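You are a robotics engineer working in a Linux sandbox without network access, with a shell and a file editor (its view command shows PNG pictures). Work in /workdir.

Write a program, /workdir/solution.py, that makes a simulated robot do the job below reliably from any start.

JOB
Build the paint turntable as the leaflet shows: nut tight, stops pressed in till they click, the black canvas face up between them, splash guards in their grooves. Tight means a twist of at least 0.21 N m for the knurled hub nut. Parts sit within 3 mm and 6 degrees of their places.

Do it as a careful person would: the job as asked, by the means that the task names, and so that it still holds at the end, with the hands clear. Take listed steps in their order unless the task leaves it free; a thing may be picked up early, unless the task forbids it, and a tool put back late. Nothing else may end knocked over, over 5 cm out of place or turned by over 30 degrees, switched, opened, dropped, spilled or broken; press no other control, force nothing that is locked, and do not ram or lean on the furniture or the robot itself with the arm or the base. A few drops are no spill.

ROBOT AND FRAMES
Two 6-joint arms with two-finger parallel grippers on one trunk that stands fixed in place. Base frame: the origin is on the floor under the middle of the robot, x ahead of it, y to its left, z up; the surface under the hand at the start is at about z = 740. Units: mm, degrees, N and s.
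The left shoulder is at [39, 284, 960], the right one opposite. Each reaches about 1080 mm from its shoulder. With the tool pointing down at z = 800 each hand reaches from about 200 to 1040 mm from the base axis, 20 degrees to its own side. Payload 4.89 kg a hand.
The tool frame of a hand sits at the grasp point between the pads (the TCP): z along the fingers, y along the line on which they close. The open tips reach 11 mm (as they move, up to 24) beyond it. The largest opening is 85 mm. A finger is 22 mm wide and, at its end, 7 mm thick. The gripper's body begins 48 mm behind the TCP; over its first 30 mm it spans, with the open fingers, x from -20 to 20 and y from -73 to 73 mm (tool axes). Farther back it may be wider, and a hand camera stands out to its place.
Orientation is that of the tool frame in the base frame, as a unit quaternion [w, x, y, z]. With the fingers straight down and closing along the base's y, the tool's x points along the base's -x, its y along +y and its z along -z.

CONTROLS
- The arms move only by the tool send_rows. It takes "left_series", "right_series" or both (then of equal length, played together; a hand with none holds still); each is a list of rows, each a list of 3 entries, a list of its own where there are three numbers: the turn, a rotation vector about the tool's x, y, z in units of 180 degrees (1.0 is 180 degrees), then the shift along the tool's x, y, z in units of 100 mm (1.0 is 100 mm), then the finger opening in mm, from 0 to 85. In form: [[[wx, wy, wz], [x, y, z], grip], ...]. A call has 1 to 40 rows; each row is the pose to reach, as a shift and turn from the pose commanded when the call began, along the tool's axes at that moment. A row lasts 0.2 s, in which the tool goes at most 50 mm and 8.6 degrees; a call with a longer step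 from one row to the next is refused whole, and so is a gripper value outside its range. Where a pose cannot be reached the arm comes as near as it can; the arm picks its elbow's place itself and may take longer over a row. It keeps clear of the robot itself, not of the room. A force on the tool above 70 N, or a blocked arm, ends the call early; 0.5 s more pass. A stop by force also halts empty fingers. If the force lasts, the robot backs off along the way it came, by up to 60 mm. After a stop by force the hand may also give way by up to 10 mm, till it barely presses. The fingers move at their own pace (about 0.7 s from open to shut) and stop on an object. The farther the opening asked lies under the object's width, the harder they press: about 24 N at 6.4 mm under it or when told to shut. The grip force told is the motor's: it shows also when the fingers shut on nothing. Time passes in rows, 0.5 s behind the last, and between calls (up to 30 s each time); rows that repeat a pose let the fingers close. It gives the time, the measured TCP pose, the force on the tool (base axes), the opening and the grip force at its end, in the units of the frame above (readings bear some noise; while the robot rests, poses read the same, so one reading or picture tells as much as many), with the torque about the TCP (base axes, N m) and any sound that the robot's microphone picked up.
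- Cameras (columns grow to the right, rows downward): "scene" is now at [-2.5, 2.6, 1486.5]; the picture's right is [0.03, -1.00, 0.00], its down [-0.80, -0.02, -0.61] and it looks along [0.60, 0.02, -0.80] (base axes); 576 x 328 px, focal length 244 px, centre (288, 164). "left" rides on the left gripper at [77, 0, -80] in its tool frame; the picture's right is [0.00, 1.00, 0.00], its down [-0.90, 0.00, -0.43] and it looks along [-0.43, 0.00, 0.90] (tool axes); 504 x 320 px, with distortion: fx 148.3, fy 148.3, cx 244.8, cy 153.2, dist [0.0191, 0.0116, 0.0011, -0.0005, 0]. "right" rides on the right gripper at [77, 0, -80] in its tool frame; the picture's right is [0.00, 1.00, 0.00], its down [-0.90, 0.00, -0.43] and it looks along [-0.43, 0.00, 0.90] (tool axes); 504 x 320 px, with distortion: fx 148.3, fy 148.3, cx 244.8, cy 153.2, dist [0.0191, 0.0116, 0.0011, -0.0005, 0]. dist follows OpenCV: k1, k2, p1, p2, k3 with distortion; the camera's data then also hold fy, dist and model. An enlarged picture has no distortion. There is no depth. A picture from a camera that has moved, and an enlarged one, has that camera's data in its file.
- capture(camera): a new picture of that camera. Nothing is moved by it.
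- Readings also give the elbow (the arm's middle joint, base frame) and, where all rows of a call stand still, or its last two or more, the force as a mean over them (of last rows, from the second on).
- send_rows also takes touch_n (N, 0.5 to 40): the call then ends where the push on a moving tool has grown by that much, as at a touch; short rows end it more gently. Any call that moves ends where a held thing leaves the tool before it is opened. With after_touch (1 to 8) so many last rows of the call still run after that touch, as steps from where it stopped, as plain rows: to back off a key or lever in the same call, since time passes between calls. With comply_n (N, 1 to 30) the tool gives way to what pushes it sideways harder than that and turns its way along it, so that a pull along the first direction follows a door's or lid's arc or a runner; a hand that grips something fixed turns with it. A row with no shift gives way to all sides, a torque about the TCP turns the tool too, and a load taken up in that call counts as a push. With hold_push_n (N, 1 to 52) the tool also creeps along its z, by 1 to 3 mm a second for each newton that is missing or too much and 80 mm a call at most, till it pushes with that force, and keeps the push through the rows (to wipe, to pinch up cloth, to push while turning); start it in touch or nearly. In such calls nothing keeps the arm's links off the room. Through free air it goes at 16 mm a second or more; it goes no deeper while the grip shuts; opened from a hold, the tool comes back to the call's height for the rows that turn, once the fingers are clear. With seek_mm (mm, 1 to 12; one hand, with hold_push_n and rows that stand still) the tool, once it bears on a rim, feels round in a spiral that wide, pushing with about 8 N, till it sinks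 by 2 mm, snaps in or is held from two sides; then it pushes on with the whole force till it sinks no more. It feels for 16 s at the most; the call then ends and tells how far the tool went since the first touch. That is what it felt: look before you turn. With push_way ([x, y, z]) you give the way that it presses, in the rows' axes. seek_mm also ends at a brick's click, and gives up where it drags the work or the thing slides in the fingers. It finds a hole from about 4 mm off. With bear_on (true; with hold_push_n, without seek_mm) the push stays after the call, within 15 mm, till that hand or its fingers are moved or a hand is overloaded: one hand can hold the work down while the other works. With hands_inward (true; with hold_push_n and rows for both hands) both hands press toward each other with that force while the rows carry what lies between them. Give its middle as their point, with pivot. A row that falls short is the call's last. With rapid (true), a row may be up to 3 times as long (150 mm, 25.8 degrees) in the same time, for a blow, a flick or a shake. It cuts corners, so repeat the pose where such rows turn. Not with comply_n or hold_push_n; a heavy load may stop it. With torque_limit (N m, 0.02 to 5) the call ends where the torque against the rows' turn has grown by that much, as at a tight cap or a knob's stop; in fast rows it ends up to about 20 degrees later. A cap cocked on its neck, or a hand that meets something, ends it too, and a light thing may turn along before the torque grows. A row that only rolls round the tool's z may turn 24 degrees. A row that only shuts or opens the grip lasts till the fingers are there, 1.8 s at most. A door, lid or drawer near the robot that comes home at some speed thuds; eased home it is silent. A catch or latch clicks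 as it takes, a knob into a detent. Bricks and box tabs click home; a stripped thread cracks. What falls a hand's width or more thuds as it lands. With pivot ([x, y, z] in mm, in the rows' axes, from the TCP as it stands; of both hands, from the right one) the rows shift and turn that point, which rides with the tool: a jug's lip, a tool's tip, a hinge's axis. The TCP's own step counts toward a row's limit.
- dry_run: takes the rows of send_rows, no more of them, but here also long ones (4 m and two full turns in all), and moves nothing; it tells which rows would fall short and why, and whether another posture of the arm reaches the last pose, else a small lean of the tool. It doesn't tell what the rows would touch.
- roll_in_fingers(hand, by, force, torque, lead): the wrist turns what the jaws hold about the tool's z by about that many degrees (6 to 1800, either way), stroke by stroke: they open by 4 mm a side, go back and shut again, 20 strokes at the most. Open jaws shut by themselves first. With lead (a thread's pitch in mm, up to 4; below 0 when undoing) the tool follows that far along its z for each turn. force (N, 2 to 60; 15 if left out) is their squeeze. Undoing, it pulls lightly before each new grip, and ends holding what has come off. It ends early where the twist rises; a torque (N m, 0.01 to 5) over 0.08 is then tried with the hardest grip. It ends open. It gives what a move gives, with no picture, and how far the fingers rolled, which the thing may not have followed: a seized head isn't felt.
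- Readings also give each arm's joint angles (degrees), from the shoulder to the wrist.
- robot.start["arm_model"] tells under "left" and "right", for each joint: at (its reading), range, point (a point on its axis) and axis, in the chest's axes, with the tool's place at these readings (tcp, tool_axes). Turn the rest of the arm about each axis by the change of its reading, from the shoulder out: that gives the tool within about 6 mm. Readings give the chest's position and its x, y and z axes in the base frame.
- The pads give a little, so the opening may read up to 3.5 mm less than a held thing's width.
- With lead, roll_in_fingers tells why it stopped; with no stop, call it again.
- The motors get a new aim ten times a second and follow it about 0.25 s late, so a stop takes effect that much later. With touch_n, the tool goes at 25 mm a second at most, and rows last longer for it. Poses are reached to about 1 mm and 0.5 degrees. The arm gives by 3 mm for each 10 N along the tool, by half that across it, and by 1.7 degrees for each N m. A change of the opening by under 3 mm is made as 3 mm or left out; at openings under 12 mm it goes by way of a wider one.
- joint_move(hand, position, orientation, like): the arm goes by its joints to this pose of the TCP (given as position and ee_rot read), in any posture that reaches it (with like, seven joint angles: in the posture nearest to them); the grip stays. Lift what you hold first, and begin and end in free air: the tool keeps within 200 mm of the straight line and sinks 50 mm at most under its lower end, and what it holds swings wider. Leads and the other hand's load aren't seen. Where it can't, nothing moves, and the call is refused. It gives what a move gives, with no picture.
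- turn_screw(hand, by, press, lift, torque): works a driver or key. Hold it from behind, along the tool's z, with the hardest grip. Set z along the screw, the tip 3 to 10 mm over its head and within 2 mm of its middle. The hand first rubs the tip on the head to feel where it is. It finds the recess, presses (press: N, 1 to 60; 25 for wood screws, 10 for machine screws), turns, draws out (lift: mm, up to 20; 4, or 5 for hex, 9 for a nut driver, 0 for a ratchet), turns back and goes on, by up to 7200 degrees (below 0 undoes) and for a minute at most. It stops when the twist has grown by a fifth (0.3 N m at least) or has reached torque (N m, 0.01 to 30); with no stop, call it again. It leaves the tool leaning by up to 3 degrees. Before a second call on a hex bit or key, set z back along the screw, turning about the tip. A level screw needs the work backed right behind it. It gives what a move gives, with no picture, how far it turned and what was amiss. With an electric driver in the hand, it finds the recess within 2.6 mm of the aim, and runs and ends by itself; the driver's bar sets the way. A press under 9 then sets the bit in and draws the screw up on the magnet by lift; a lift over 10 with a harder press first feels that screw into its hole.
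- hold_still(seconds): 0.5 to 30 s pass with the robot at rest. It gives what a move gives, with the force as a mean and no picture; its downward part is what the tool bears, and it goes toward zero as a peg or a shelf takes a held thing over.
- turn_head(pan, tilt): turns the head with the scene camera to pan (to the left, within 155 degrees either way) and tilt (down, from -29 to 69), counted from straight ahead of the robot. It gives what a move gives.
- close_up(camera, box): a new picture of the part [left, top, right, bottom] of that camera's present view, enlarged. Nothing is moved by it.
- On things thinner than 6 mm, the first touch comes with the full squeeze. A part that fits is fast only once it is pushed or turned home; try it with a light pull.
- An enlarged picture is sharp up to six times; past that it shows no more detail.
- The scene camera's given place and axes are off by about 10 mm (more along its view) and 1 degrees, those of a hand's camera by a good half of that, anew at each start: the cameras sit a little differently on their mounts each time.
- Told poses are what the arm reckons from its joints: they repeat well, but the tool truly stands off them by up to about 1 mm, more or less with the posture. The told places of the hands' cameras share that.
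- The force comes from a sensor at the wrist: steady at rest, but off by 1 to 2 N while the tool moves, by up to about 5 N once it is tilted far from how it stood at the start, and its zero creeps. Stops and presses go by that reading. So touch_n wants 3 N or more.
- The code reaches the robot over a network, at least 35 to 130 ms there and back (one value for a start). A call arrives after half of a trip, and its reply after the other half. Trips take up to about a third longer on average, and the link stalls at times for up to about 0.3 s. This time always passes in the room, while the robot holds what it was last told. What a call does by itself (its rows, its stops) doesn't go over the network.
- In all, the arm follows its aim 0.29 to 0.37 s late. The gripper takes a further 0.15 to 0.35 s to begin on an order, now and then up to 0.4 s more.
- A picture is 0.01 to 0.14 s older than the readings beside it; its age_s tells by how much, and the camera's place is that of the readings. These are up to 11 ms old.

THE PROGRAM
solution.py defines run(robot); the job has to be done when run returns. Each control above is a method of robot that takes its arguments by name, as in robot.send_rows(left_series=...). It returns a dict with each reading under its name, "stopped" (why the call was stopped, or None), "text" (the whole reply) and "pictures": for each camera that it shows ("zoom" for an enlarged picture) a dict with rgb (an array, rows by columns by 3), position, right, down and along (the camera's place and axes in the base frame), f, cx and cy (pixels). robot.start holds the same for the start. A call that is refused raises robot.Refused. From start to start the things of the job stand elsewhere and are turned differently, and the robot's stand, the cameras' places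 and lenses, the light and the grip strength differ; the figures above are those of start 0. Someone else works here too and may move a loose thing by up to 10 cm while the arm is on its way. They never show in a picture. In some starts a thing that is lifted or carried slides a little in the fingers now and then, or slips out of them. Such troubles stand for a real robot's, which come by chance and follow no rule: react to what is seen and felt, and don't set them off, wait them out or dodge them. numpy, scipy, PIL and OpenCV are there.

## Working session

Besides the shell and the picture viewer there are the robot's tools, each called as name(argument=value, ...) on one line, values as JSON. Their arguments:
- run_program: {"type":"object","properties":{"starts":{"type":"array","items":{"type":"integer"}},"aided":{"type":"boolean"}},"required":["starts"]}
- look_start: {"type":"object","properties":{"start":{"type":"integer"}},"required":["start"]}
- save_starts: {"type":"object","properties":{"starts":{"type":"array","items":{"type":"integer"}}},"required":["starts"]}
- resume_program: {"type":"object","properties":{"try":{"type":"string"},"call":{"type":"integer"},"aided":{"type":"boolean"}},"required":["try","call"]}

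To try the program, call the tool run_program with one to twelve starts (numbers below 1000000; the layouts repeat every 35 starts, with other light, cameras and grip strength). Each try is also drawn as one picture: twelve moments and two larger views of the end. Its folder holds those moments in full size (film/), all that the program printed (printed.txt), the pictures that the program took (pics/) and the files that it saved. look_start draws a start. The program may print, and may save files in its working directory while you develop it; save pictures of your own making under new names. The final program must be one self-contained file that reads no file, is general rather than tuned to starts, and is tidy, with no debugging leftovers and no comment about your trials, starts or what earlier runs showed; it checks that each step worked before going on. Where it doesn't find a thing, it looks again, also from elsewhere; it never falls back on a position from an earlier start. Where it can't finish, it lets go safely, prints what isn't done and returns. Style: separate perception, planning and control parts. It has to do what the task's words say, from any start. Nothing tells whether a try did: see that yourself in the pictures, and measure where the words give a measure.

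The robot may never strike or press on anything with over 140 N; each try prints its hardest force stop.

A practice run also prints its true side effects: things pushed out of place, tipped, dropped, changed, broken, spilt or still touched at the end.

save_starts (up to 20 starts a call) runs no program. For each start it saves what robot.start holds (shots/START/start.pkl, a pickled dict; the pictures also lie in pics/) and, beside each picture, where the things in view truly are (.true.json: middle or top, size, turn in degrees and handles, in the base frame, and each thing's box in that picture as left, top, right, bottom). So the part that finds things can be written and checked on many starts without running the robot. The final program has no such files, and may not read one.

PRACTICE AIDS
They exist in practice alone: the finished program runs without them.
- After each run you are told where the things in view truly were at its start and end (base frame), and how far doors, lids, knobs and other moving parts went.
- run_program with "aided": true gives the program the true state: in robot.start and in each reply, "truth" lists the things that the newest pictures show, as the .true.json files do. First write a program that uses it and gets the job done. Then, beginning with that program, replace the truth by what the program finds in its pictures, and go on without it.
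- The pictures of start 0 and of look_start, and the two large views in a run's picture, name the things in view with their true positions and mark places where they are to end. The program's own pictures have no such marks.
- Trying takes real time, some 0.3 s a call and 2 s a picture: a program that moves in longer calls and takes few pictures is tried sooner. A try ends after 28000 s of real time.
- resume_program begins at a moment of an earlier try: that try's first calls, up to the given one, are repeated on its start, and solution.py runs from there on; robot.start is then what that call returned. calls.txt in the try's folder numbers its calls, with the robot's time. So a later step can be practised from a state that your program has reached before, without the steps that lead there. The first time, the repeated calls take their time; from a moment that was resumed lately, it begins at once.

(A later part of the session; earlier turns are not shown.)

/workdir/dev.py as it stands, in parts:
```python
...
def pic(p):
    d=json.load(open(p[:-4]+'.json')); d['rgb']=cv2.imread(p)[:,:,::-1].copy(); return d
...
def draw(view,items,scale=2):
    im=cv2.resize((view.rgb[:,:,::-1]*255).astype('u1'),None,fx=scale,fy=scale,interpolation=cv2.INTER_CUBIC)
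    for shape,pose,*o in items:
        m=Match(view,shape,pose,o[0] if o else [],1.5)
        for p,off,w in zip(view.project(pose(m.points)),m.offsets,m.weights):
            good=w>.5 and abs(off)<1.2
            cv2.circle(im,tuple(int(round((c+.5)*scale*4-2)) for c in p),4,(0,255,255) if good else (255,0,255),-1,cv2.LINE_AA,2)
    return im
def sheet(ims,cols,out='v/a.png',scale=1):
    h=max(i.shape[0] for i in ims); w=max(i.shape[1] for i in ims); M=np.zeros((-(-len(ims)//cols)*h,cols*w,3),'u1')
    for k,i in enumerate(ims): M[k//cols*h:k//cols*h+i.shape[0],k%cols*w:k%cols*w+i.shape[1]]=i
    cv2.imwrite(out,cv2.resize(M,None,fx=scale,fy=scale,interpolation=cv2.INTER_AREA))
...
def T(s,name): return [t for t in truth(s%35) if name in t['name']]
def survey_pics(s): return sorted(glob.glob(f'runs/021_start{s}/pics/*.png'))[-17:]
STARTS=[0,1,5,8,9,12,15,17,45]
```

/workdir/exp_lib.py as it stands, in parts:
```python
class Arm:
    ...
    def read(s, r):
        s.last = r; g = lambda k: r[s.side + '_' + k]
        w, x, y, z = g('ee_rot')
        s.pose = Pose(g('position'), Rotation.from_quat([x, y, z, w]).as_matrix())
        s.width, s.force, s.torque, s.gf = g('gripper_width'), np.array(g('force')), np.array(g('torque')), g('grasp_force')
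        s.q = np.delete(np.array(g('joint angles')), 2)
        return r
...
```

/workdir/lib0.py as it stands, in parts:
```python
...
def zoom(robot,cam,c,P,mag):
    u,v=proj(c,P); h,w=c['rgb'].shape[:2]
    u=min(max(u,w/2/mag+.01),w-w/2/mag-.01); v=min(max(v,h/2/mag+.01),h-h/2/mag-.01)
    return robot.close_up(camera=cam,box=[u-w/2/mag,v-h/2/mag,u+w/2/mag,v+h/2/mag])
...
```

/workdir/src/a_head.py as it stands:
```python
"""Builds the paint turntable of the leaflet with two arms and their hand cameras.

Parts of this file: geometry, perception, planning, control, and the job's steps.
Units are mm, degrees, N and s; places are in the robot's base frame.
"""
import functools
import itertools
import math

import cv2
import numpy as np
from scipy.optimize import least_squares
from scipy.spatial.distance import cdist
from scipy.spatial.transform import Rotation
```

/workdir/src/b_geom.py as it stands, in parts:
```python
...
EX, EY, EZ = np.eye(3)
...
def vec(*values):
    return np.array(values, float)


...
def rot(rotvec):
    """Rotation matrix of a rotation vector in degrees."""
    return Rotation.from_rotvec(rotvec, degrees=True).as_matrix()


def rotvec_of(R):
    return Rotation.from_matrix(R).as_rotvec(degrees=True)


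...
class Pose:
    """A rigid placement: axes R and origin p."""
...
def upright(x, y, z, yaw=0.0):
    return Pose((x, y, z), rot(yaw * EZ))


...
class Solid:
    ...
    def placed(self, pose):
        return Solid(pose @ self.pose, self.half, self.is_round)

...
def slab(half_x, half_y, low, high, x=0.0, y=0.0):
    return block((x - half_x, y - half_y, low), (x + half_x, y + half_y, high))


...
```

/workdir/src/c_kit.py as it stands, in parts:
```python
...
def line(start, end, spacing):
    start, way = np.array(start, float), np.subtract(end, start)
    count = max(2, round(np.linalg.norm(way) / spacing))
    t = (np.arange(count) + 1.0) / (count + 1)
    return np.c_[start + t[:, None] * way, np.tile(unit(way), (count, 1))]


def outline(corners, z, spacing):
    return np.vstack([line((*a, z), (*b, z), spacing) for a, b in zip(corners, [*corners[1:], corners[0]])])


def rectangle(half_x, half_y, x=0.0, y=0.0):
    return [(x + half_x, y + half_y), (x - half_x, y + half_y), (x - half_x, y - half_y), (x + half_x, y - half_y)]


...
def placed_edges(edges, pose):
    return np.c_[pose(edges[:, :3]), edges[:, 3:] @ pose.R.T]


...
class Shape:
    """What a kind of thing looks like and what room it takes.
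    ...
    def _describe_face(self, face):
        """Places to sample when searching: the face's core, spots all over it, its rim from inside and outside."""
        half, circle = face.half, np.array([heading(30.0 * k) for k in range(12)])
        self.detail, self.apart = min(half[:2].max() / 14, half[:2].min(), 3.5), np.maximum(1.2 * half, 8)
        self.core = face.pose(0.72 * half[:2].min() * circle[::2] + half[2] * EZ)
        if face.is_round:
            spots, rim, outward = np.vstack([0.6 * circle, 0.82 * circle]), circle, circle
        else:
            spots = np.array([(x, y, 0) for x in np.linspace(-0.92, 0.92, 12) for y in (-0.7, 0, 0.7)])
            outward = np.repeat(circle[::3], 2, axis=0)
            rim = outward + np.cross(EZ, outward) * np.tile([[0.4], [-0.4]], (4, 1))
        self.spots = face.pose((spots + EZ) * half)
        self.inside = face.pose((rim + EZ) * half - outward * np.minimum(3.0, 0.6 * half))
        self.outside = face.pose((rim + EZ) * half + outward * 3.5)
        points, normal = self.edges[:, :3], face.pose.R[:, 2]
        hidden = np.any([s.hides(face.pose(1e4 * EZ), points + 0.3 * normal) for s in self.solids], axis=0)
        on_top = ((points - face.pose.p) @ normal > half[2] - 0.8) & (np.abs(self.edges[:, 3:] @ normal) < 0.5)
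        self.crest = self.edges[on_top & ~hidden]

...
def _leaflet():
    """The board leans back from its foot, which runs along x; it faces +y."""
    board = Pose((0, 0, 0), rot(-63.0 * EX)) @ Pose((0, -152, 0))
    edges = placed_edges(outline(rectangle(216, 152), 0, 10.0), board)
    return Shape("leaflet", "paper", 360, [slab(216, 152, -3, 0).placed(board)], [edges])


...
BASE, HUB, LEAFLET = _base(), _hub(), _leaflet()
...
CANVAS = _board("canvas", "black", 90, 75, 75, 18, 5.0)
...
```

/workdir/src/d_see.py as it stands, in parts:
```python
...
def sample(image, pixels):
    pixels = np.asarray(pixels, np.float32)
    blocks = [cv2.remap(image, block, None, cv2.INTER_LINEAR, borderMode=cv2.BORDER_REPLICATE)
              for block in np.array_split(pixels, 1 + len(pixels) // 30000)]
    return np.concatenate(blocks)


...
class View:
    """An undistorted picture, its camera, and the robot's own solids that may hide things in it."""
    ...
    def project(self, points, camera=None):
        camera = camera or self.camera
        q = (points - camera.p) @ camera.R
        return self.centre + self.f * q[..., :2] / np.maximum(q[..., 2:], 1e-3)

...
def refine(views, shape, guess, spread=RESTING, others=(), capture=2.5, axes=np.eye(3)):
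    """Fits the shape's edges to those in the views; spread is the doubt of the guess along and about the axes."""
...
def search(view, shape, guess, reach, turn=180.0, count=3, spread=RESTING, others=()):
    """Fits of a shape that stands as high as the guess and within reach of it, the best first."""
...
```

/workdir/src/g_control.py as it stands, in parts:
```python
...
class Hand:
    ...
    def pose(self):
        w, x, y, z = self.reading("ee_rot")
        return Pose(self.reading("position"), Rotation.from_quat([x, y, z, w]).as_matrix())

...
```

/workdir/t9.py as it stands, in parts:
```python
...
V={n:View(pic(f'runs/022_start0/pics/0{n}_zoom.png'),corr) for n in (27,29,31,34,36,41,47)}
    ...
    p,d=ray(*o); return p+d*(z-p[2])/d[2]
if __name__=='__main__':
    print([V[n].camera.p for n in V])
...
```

```bash
cd /workdir; cat > t10.py <<'E'
exec(open('t9.py').read().split("if __name__")[0])
def mk(w,l,ang,z0):
    board = Pose((0, 0, z0), rot(-ang * EX)) @ Pose((0, -l/2, 0))
    return Shape("leaflet", "paper", 360, [slab(w/2, l/2, -3, 0).placed(board)], [placed_edges(outline(rectangle(w/2, l/2), 0, 10.0), board)]),board
sh,board=mk(420,297,62,3)
f=refine([V[27],V[29],V[31]],sh,upright(707,-258,740,-1),vec(50,50,20,5,5,50),capture=12)
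print(f.pose.p,rotvec_of(f.pose.R),f.support)
P=f.pose@board
xs,ys=np.meshgrid(np.arange(220,-220,-.4),np.arange(-160,160,.4))
im=sample(V[27].rgb,V[27].project(P(np.dstack([xs,ys,0*xs]))))
im=(im[:,:,::-1]*255).astype('u1').copy()
for x in range(-200,201,50): cv2.putText(im,str(x),(int((220-x)/.4)-10,12),0,.4,(0,0,255)); cv2.line(im,(int((220-x)/.4),14),(int((220-x)/.4),24),(0,0,255))
cv2.imwrite('v/a.png',im)
g=im.astype(float).mean(2)
from scipy.signal import find_peaks
def pk(p,ax): 
    d=cv2.GaussianBlur(p[None],(0,0),8)[0]-p; k,_=find_peaks(d,height=7); return ax[k].round(1)
print('rows',pk(np.median(g[:,100:1000],1),ys[:,0])); print('cols top',pk(np.median(g[130:520],0),xs[0])); print('cols low',pk(np.median(g[560:740],0),xs[0]))
E
python3 t10.py
```

```text
[ 706.24 -250.09  749.23] [ 3.47 -0.28 -0.53] 0.8126142708705029
rows [-151.2 -139.2 -127.2 -117.6  -86.8  -30.4   12.4   47.2   56.8   86.8  142.4  151.2]
cols top [ 199.6  170.   168.8  165.2  164.4  156.8  155.6  152.8  119.2  -38.4  -48.   -48.8  -62.   -72.4  -73.6 -108.4 -111.2 -120.  -147.2 -162.8 -163.6 -199.6]
cols low [ 210.   188.8  165.2  154.   130.4  119.6   77.2   64.    48.4   35.6   32.8   30.     2.   -39.2  -86.4 -102.  -134.8 -151.2 -198.  -209.6]
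```

View /workdir/v/a.png

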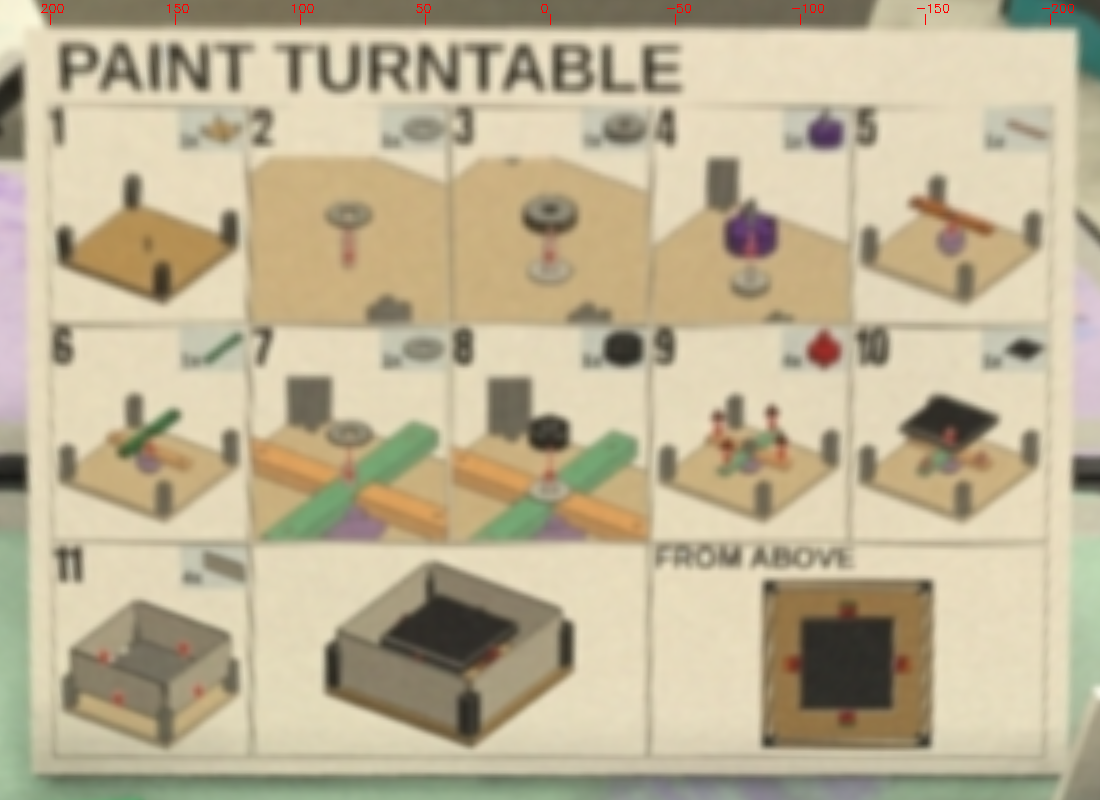

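```bash
cd /workdir; cat > t10.py <<'E'
exec(open('t9.py').read().split("if __name__")[0])
def mk(w,l,ang,z0,grid=True):
    board = Pose((0, 0, z0), rot(-ang * EX)) @ Pose((0, -l/2, 0))
    return Shape("leaflet", "paper", 360, [slab(w/2, l/2, -3, 0).placed(board)], [placed_edges(outline(rectangle(w/2, l/2), 0, 10.0), board)]),board
res=[]
for ang in (60,61,62,63):
  for z0 in (1,3,5,7):
    sh,board=mk(420,297,ang,z0)
    f=refine([V[27],V[29],V[31]],sh,upright(707,-259,740,-.5),vec(50,50,.1,.5,.5,50),capture=6)
    res.append((f.support,ang,z0,f.pose,board)); print(ang,z0,f.pose.p,rotvec_of(f.pose.R),round(f.support,2))
_,ang,z0,pose,board=max(res,key=lambda r:r[0])
P=pose@board
xs,ys=np.meshgrid(np.arange(220,-220,-.4),np.arange(-160,160,.4))
im=sample(V[27].rgb,V[27].project(P(np.dstack([xs,ys,0*xs]))))
im=(im[:,:,::-1]*255).astype('u1').copy()
g=im.astype(float).mean(2)
from scipy.signal import find_peaks
def pk(p,ax): 
    d=cv2.GaussianBlur(p[None],(0,0),8)[0]-p; k,_=find_peaks(d,height=10); return ax[k].round(1)
print('rows',pk(np.median(g[:,100:1000],1),ys[:,0])); print('cols top',pk(np.median(g[130:520],0),xs[0])); print('cols low',pk(np.percentile(g[560:740],90,axis=0),xs[0]))
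E
python3 t10.py
```

```text
60 1 [ 705.31 -256.84  740.07] [-1.28 -0.01 -0.52] 0.67
60 3 [ 705.42 -255.49  740.  ] [-0.73  0.01 -0.52] 0.69
60 5 [ 706.1  -254.48  740.07] [-0.32 -0.34 -0.41] 0.7
60 7 [ 706.17 -253.32  739.99] [ 0.21 -0.3  -0.47] 0.7
61 1 [ 705.31 -256.9   740.05] [-0.34 -0.01 -0.52] 0.68
61 3 [ 705.42 -255.48  739.99] [ 0.22  0.02 -0.53] 0.68
61 5 [ 706.1  -254.42  740.06] [ 0.63 -0.34 -0.42] 0.7
61 7 [ 706.17 -253.23  739.98] [ 1.17 -0.29 -0.48] 0.7
62 1 [ 705.31 -256.93  740.04] [ 0.6   0.01 -0.54] 0.68
62 3 [ 705.45 -255.48  739.99] [ 1.16  0.01 -0.52] 0.68
62 5 [ 706.1  -254.37  740.05] [ 1.58 -0.33 -0.42] 0.69
62 7 [ 706.17 -253.13  739.97] [ 2.13 -0.29 -0.48] 0.7
63 1 [ 705.33 -256.96  740.03] [ 1.5   0.02 -0.55] 0.67
63 3 [ 705.46 -255.49  739.98] [ 2.09  0.01 -0.53] 0.68
63 5 [ 706.11 -254.33  740.04] [ 2.52 -0.33 -0.42] 0.69
63 7 [ 706.18 -253.04  739.96] [ 3.08 -0.29 -0.49] 0.7
rows [-153.6 -141.6 -130.  -120.4   44.8   54.8   84.8  141.6  150. ]
cols top [ 170.8  165.2  119.6  -48.8  -62.  -109.6 -120.4 -200. ]
cols low [ 212.   121.2   49.6  -40.   -87.2  -91.2 -152.8 -200. ]
```

```bash
cd /workdir; cat > t10.py <<'E'
exec(open('t9.py').read().split("if __name__")[0])
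def mk(w,l,ang,z0,grid=True):
    board = Pose((0, 0, z0), rot(-ang * EX)) @ Pose((0, -l/2, 0))
    return Shape("leaflet", "paper", 360, [slab(w/2, l/2, -3, 0).placed(board)], [placed_edges(outline(rectangle(w/2, l/2), 0, 10.0), board)]),board
res=[]
for w in (420,423,426):
 for l in (297,300,303,306):
  for z0 in (1,4):
    sh,board=mk(w,l,60.5,z0)
    f=refine([V[27],V[29],V[31],V[34]],sh,upright(706,-256,740,-.5),vec(50,50,.1,1,.5,50),capture=4)
    res.append((round(f.support,2),w,l,z0,f.pose.p,rotvec_of(f.pose.R)))
for r in sorted(res,key=lambda r:-r[0])[:6]: print(r)
E
python3 t10.py
```

```text
(0.84, 423, 303, 4, array([ 707.02, -254.71,  739.91]), array([ 0.66, -0.28, -0.51]))
(0.82, 423, 303, 1, array([ 706.83, -257.2 ,  740.13]), array([-0.33, -0.27, -0.52]))
(0.78, 420, 300, 4, array([ 706.41, -255.24,  740.16]), array([-0.06, -0.91, -0.07]))
(0.77, 420, 303, 4, array([ 706.64, -254.85,  739.98]), array([ 0.08, -0.9 , -0.11]))
(0.77, 426, 303, 1, array([ 705.45, -257.5 ,  740.15]), array([ 0.29, -0.82,  0.2 ]))
(0.76, 420, 303, 1, array([ 705.81, -256.87,  740.09]), array([-0.79, -0.41, -0.25]))
```

```bash
cd /workdir; python3 - <<'E'
import re
p='src/c_kit.py'; s=open(p).read()
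s=s.replace('''    board = Pose((0, 0, 0), rot(-63.0 * EX)) @ Pose((0, -152, 0))
    edges = placed_edges(outline(rectangle(216, 152), 0, 10.0), board)
    return Shape("leaflet", "paper", 360, [slab(216, 152, -3, 0).placed(board)], [edges])
''','''    board = Pose((0, 0, 3), rot(-60.5 * EX)) @ Pose((0, -151.5, 0))
    edges = placed_edges(outline(rectangle(211.7, 151.5), 0, 10.0), board)
    return Shape("leaflet", "paper", 360, [slab(211.7, 151.5, -3, 0).placed(board)], [edges])
''')
s=s.replace("self.detail, self.apart = min(half[:2].max() / 14, half[:2].min(), 3.5), np.maximum(1.2 * half, 8)",
"self.detail = min(half[:2].max() / 14, half[:2].min(), max(3.5, half[:2].min() / 22))\n        self.apart = np.clip(1.2 * half, 8, 140)")
open(p,'w').write(s)
E
cat > t8.py <<'E'
exec(open('dev.py').read())
L=[(s,survey_pics(s)[1]) for s in STARTS]+[(s,p) for s in (0,3,9,12) for p in sorted(glob.glob(f'runs/022_start{s}/pics/*zoom.png'))[:1+(s==0)]]
for s,p in L:
    sc=View(pic(p)); t=T(s,'primed')[0]['centre']; t0=time.time()
    b=T(s,'turntable base')[0]['centre']
    fb=search(sc,BASE,upright(700,-100,740),420,45,3,vec(50,50,15,1.5,1.5,50))[0]
    f=search(sc,LEAFLET,upright(*fb.pose.p),380,15,4,vec(50,50,15,1.5,1.5,50),others=[x.placed(fb.pose) for x in BASE.solids])
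    print(s,(fb.pose.p-vec(*b[:2],740)).round(),[((x.pose.p-vec(t[0]-1025,t[1]-20,0)).round(),round(x.pose.yaw,1),round(x.support,2),round(x.colour,2),round(x.shown,2)) for x in f[:2]],'%.1f'%(time.time()-t0))
E
python3 t8.py
```

```text
0 [ -1. -11.  15.] [(array([659., 261., 756.]), -0.6, 0.63, 1.0, np.float64(1.0)), (array([ 686., -259.,  767.]), -3.5, 0.6, 0.76, np.float64(1.0))] 1.6
1 [ 2. -9.  1.] [(array([ 710., -262.,  743.]), 0.2, 0.86, 0.76, np.float64(0.93)), (array([ 949., -258.,  730.]), 4.0, 0.54, 0.88, np.float64(0.79))] 1.2
5 [ 15. -16.   6.] [(array([ 661., -256.,  745.]), 1.8, 0.94, 0.78, np.float64(1.0)), (array([561., 269., 756.]), -0.7, 0.65, 1.0, np.float64(0.87))] 1.3
8 [-4. -9. -0.] [(array([ 750., -247.,  742.]), -4.1, 0.96, 0.8, np.float64(1.0)), (array([ 896., -380.,  729.]), 4.7, 0.61, 0.88, np.float64(0.86))] 1.4
9 [ -3. -10.   2.] [(array([ 699., -257.,  743.]), -1.5, 0.94, 0.8, np.float64(1.0)), (array([589., 266., 758.]), -0.4, 0.65, 1.0, np.float64(0.87))] 1.3
12 [  1.   3. -16.] [(array([ 700., -242.,  726.]), 0.4, 0.98, 0.77, np.float64(1.0)), (array([862., 202., 733.]), 0.7, 0.66, 1.0, np.float64(0.75))] 1.3
15 [  4. -10.   7.] [(array([830., 185., 754.]), -0.4, 0.68, 1.0, np.float64(0.88)), (array([518., 190., 745.]), -0.9, 0.64, 1.0, np.float64(0.99))] 1.3
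17 [13. -1.  1.] [(array([ 926., -245.,  740.]), 0.5, 0.75, 0.83, np.float64(0.82)), (array([ 752., -249.,  746.]), -1.5, 0.62, 0.76, np.float64(1.0))] 1.3
45 [-5. 19. -8.] [(array([ 704., -235.,  729.]), 0.1, 0.97, 0.78, np.float64(1.0)), (array([ 836., -223.,  739.]), 8.0, 0.36, 0.82, np.float64(0.97))] 1.3
0 [-2. -9. 16.] [(array([ 812., -263.,  754.]), -0.3, 0.67, 0.86, np.float64(0.84)), (array([ 607., -260.,  755.]), -0.7, 0.64, 0.71, np.float64(1.0))] 1.4
0 [-3. -9. 18.] [(array([ 702., -261.,  757.]), -0.6, 0.95, 0.78, np.float64(0.93)), (array([ 457., -256.,  753.]), -2.6, 0.49, 0.83, np.float64(0.97))] 1.3
3 [-5. -9.  2.] [(array([ 671., -250.,  742.]), 0.8, 0.98, 0.74, np.float64(1.0)), (array([ 490., -252.,  742.]), 0.0, 0.77, 0.78, np.float64(0.67))] 1.4
9 [ -3. -10.   3.] [(array([ 699., -256.,  744.]), -1.5, 0.97, 0.79, np.float64(1.0)), (array([ 481., -254.,  741.]), -0.6, 0.6, 0.88, np.float64(0.8))] 1.4
12 [ -3.  -1. -16.] [(array([ 695., -245.,  727.]), 0.3, 0.99, 0.77, np.float64(1.0)), (array([870., 194., 721.]), 0.7, 0.64, 0.69, np.float64(1.0))] 1.2
```

```bash
cd /workdir; sed -i 's/upright(\*fb.pose.p),380,15,4/upright(*fb.pose.p).shifted(-250*EY),190,15,4/' t8.py; python3 t8.py | cut -c1-200
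cat > t11.py <<'E'
exec(open('t9.py').read().split("if __name__")[0])
v=V[47]; v.brightness=V[27].brightness
print(v.brightness)
F=search(v,CANVAS,upright(1013,-28,780),340,count=3)
for f in F: print(f.pose.p,f.pose.yaw,f.support,f.colour,f.shown)
g=refine([v],CANVAS,upright(1025,20,780)); print(g.pose.p,g.pose.yaw,g.support,g.colour)
sheet([draw(v,[(CANVAS,F[0].pose)]),draw(v,[(CANVAS,g.pose)])],2)
E
python3 t11.py
```

```text
0 [ -1. -11.  15.] [(array([ 704., -264.,  752.]), -0.7, 0.96, 0.76, np.float64(1.0)), (array([ 787., -380.,  745.]), -0.6, 0.66, 0.69, np.float64(0.83))] 1.5
1 [ 2. -9.  1.] [(array([ 710., -262.,  743.]), 0.1, 0.86, 0.75, np.float64(0.93)), (array([ 530., -259.,  746.]), 0.3, 0.59, 0.82, np.float64(0.96))] 1.2
5 [ 15. -16.   6.] [(array([ 661., -256.,  745.]), 1.8, 0.94, 0.78, np.float64(1.0)), (array([ 829., -251.,  749.]), 1.8, 0.7, 0.73, np.float64(0.82))] 1.2
8 [-4. -9. -0.] [(array([ 750., -247.,  742.]), -4.1, 0.96, 0.8, np.float64(1.0)), (array([ 878., -368.,  739.]), 4.0, 0.56, 0.87, np.float64(0.87))] 1.2
9 [ -3. -10.   2.] [(array([ 699., -257.,  744.]), -1.5, 0.93, 0.8, np.float64(1.0)), (array([ 801., -370.,  740.]), 6.4, 0.66, 0.7, np.float64(0.88))] 1.2
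12 [  1.   3. -16.] [(array([ 700., -242.,  727.]), 0.4, 0.98, 0.77, np.float64(1.0)), (array([ 829., -372.,  709.]), 2.8, 0.57, 0.69, np.float64(0.93))] 1.2
15 [  4. -10.   7.] [(array([ 737., -250.,  749.]), -2.7, 0.97, 0.8, np.float64(1.0)), (array([ 830., -145.,  756.]), -1.7, 0.37, 0.86, np.float64(0.72))] 1.1
17 [13. -1.  1.] [(array([ 758., -246.,  740.]), 0.3, 0.98, 0.77, np.float64(1.0)), (array([ 862., -353.,  748.]), 7.5, 0.61, 0.76, np.float64(0.85))] 1.2
45 [-5. 19. -8.] [(array([ 704., -235.,  729.]), 0.1, 0.97, 0.78, np.float64(1.0)), (array([ 836., -427.,  725.]), 0.1, 0.6, 0.88, np.float64(1.0))] 1.1
0 [-2. -9. 16.] [(array([ 704., -262.,  752.]), -0.5, 0.97, 0.77, np.float64(0.98)), (array([ 791., -382.,  744.]), -0.1, 0.69, 0.79, np.float64(0.88))] 1.3
0 [-3. -9. 18.] [(array([ 702., -261.,  757.]), -0.6, 0.95, 0.78, np.float64(0.93)), (array([ 545., -259.,  757.]), -0.9, 0.48, 0.84, np.float64(1.0))] 1.2
3 [-5. -9.  2.] [(array([ 671., -250.,  742.]), 0.8, 0.98, 0.74, np.float64(1.0)), (array([ 525., -251.,  745.]), -0.0, 0.71, 0.78, np.float64(0.79))] 1.2
9 [ -3. -10.   3.] [(array([ 699., -257.,  744.]), -1.5, 0.97, 0.79, np.float64(1.0)), (array([ 791., -377.,  739.]), 1.4, 0.65, 0.77, np.float64(0.88))] 1.2
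12 [ -3.  -1. -16.] [(array([ 695., -245.,  727.]), 0.3, 0.99, 0.77, np.float64(1.0)), (array([ 828., -355.,  712.]), 10.3, 0.47, 0.83, np.float64(0.97))] 1.1
0.7803499102592468
[1019.06   17.82  779.73] -0.6117023412889487 0.4496660997266635 1.0 1.0
[1030.57  130.49  779.95] -6.127317899838711 0.14725064947191757 0.8954282402992249 0.71875
[971.39 -60.72 779.96] -33.00935812745172 0.1664684125146056 0.4219224452972412 1.0
[1025.12   17.98  778.61] -0.5781426679304437 0.8214649163247717 1.0
```

View /workdir/v/a.png

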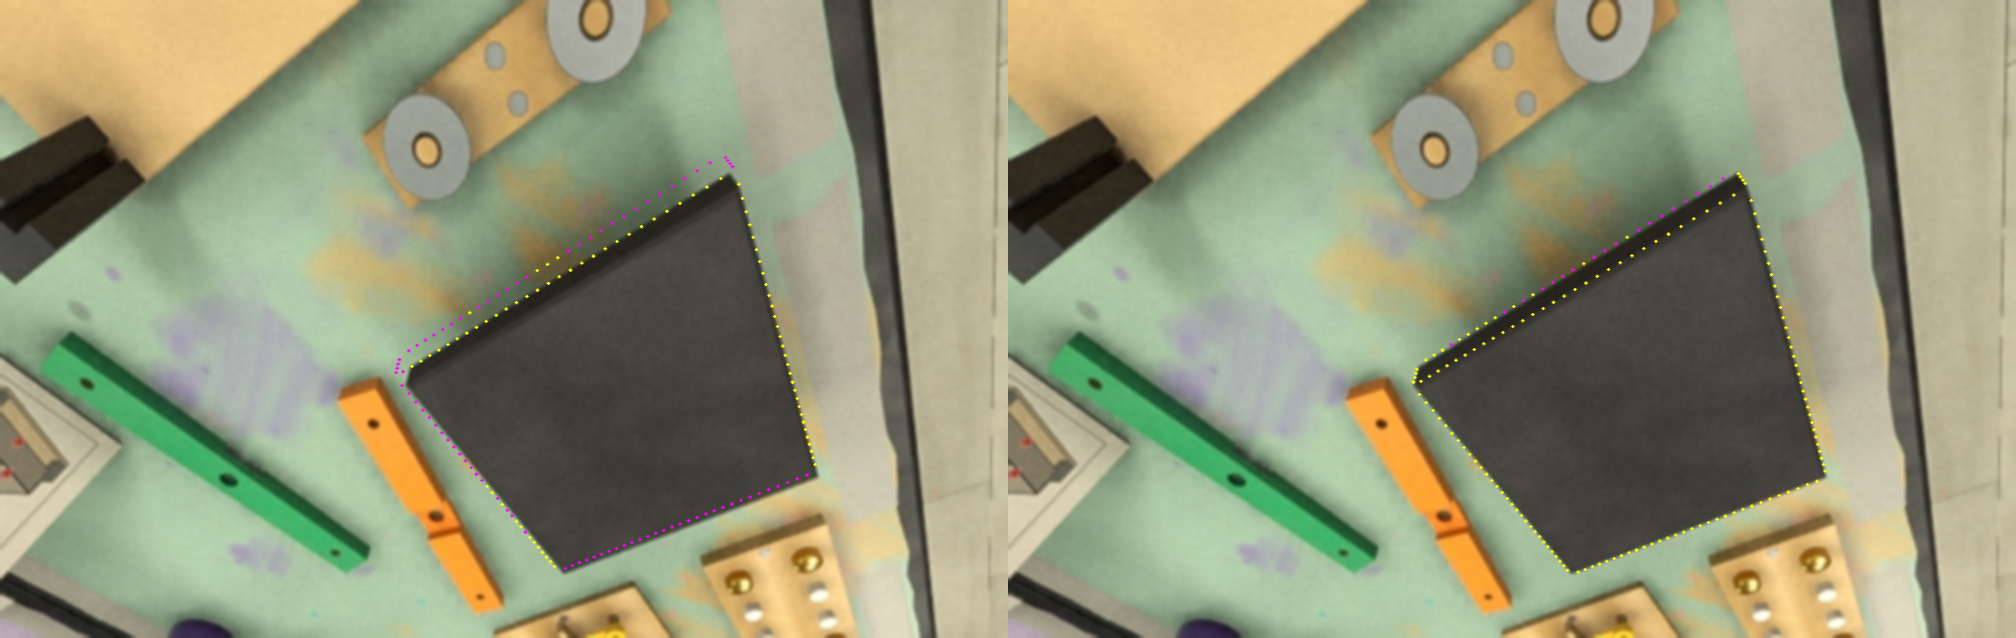

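```bash
cd /workdir; cat mk_exp.sh; wc -l exp_lib.py; ls runs; ls runs/020*/ ; cat exp_lib.py | head -120
```

```text
cat src/a_head.py src/b_geom.py src/e_kin.py exp_lib.py - > solution.py
67 exp_lib.py
002_start1
003_start0
004_start0
005_start2
006_start2
007_start0
008_start2
009_start0
010_start2
011_start2
012_start18
013_start18
014_start18
015_start18
016_start18
017_start18
018_start18
019_start18
020_start18
021_start0
021_start1
021_start12
021_start15
021_start17
021_start42
021_start45
021_start5
021_start8
021_start9
022_start0
022_start12
022_start3
022_start9
calls.txt
film
film.png
pics
printed.txt
solution.py
class Arm:
    def __init__(s, robot, side):
        s.robot, s.side = robot, side
        s.read(robot.start); s.aim = s.pose; s.grip = min(85.0, s.width) if robot.start[side+'_grasp_force']<3 else 0.0
    def read(s, r):
        s.last = r; g = lambda k: r[s.side + '_' + k]
        w, x, y, z = g('ee_rot')
        s.pose = Pose(g('position'), Rotation.from_quat([x, y, z, w]).as_matrix())
        s.width, s.force, s.torque, s.gf = g('gripper_width'), np.array(g('force')), np.array(g('torque')), g('grasp_force')
        s.q = np.delete(np.array(g('joint angles')), 2)
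        return r
    def row(s, pose, grip):
        d = s.aim.inv() @ pose
        return [(rotvec_of(d.R) / 180).tolist(), (d.p / 100).tolist(), float(grip)]
    def follow(s, poses, step=45, turn=8, hold=0, grip=None, **kw):
        if grip is not None: s.grip = grip
        path, at = [], s.aim
        for p in poses:
            d, a = at.gap(p); n = max(1, math.ceil(d / step), math.ceil(a / turn))
            path += [at.toward(p, k / n) for k in range(1, n + 1)]; at = p
        path += [path[-1]] * hold
        for i in range(0, len(path), 40):
            part = path[i:i + 40]
            r = s.read(s.robot.send_rows(**{s.side + '_series': [s.row(p, s.grip) for p in part]}, **kw))
            if r['stopped'] and 'touch_n' not in kw: s.say('STOP')
            if r['stopped'] or 'hold_push_n' in kw or 'comply_n' in kw:
                s.aim = s.pose; break
            s.aim = part[-1]
        return r
    def go(s, pose, **kw):
        r = s.follow([pose], **kw)
        if not r['stopped'] and not ({'touch_n','hold_push_n','comply_n','torque_limit'} & set(kw)):
            d, a = s.pose.gap(pose)
            if (d > 1.1 or a > 0.6) and np.linalg.norm(s.force)<4.5:
                s.aim = s.pose; r = s.follow([pose])
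        return r
    def arc(s, target, flipped=False):
        q0 = solve_joints(s.side, s.aim, s.q[4] < 0, s.q[5]); q1 = solve_joints(s.side, target, flipped)
        assert joints_allowed(q1), (q1, target.p)
        fine = [tool_pose(s.side, q0 + t * (q1 - q0)) for t in np.linspace(0, 1, 200)]
        out, at = [], fine[0]
        for a, b in zip(fine, fine[1:]):
            d, an = at.gap(b)
            if d > 45 or an > 8: out.append(a); at = a
        s.follow(out + [target]); return s.go(target) if s.pose.gap(target)[0]>1.1 else None
    def travel(s, target, z=900):
        if s.aim.p[2] < z - 5: s.go(s.reachable(s.aim.at_height(z)))
        s.arc(s.reachable(target.at_height(max(z, target.p[2])))); return s.go(target)
    def reachable(s, pose):
        back = unit((SHOULDER * MIRROR[s.side] - pose.p) * vec(1, 1, 0))
        for k in range(30):
            if joints_allowed(solve_joints(s.side, pose.shifted(5 * k * back))): return pose.shifted(5 * k * back)
        raise ValueError(pose.p)
    def jaws(s, w): return s.follow([s.aim], grip=w)
    def say(s, tag=''):
        extra = [l for l in s.last['text'].split('\n') if l.split(':')[0].replace('left_', '').replace('right_', '') not in ('time_s', 'position', 'ee_rot', 'force', 'torque', 'gripper_width', 'grasp_force', 'joint angles', 'elbow', 'chest position', 'chest axes', 'head pan, tilt') and 'allow a turn' not in l and 'mean force' not in l]
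        print('%5.0f'%s.last['time_s'], tag, s.side[0], s.pose.p, 'w', s.width, 'gf', s.gf, 'F', s.force, 'T', s.torque, ' | '.join(extra).replace('the force on the tool changed by as much as was asked; the commanded pose now lies on the row\'s line, as far along as the tool got','touch')[:400])
    def look(s, P, mag):
        q = s.pose.inv()(P) - vec(77, 0, -80); z = q @ vec(-0.43, 0, 0.903)
        u, v = 244.8 + 148.3 * q[1] / z, 153.2 + 148.3 * (q @ vec(-0.903, 0, -0.43)) / z
        a, b = 252 / mag, 160 / mag
        u, v = np.clip(u, a + .01, 504 - a - .01), np.clip(v, b + .01, 320 - b - .01)
        r = s.robot.close_up(camera=s.side, box=[float(x) for x in (u - a, v - b, u + a, v + b)])
        s.truth = r.get('truth'); return r
def tr(t, *names):
    t = t['things'] if isinstance(t, dict) else t
    return ' ; '.join('%s %s y%d t%d z%s'%(x['name'][-10:], [int(c) for c in x['centre']], x['yaw'], x['tilt'], [int(c) for c in x['foot_top_z']]) for x in t if any(n in x['name'] for n in names))
```

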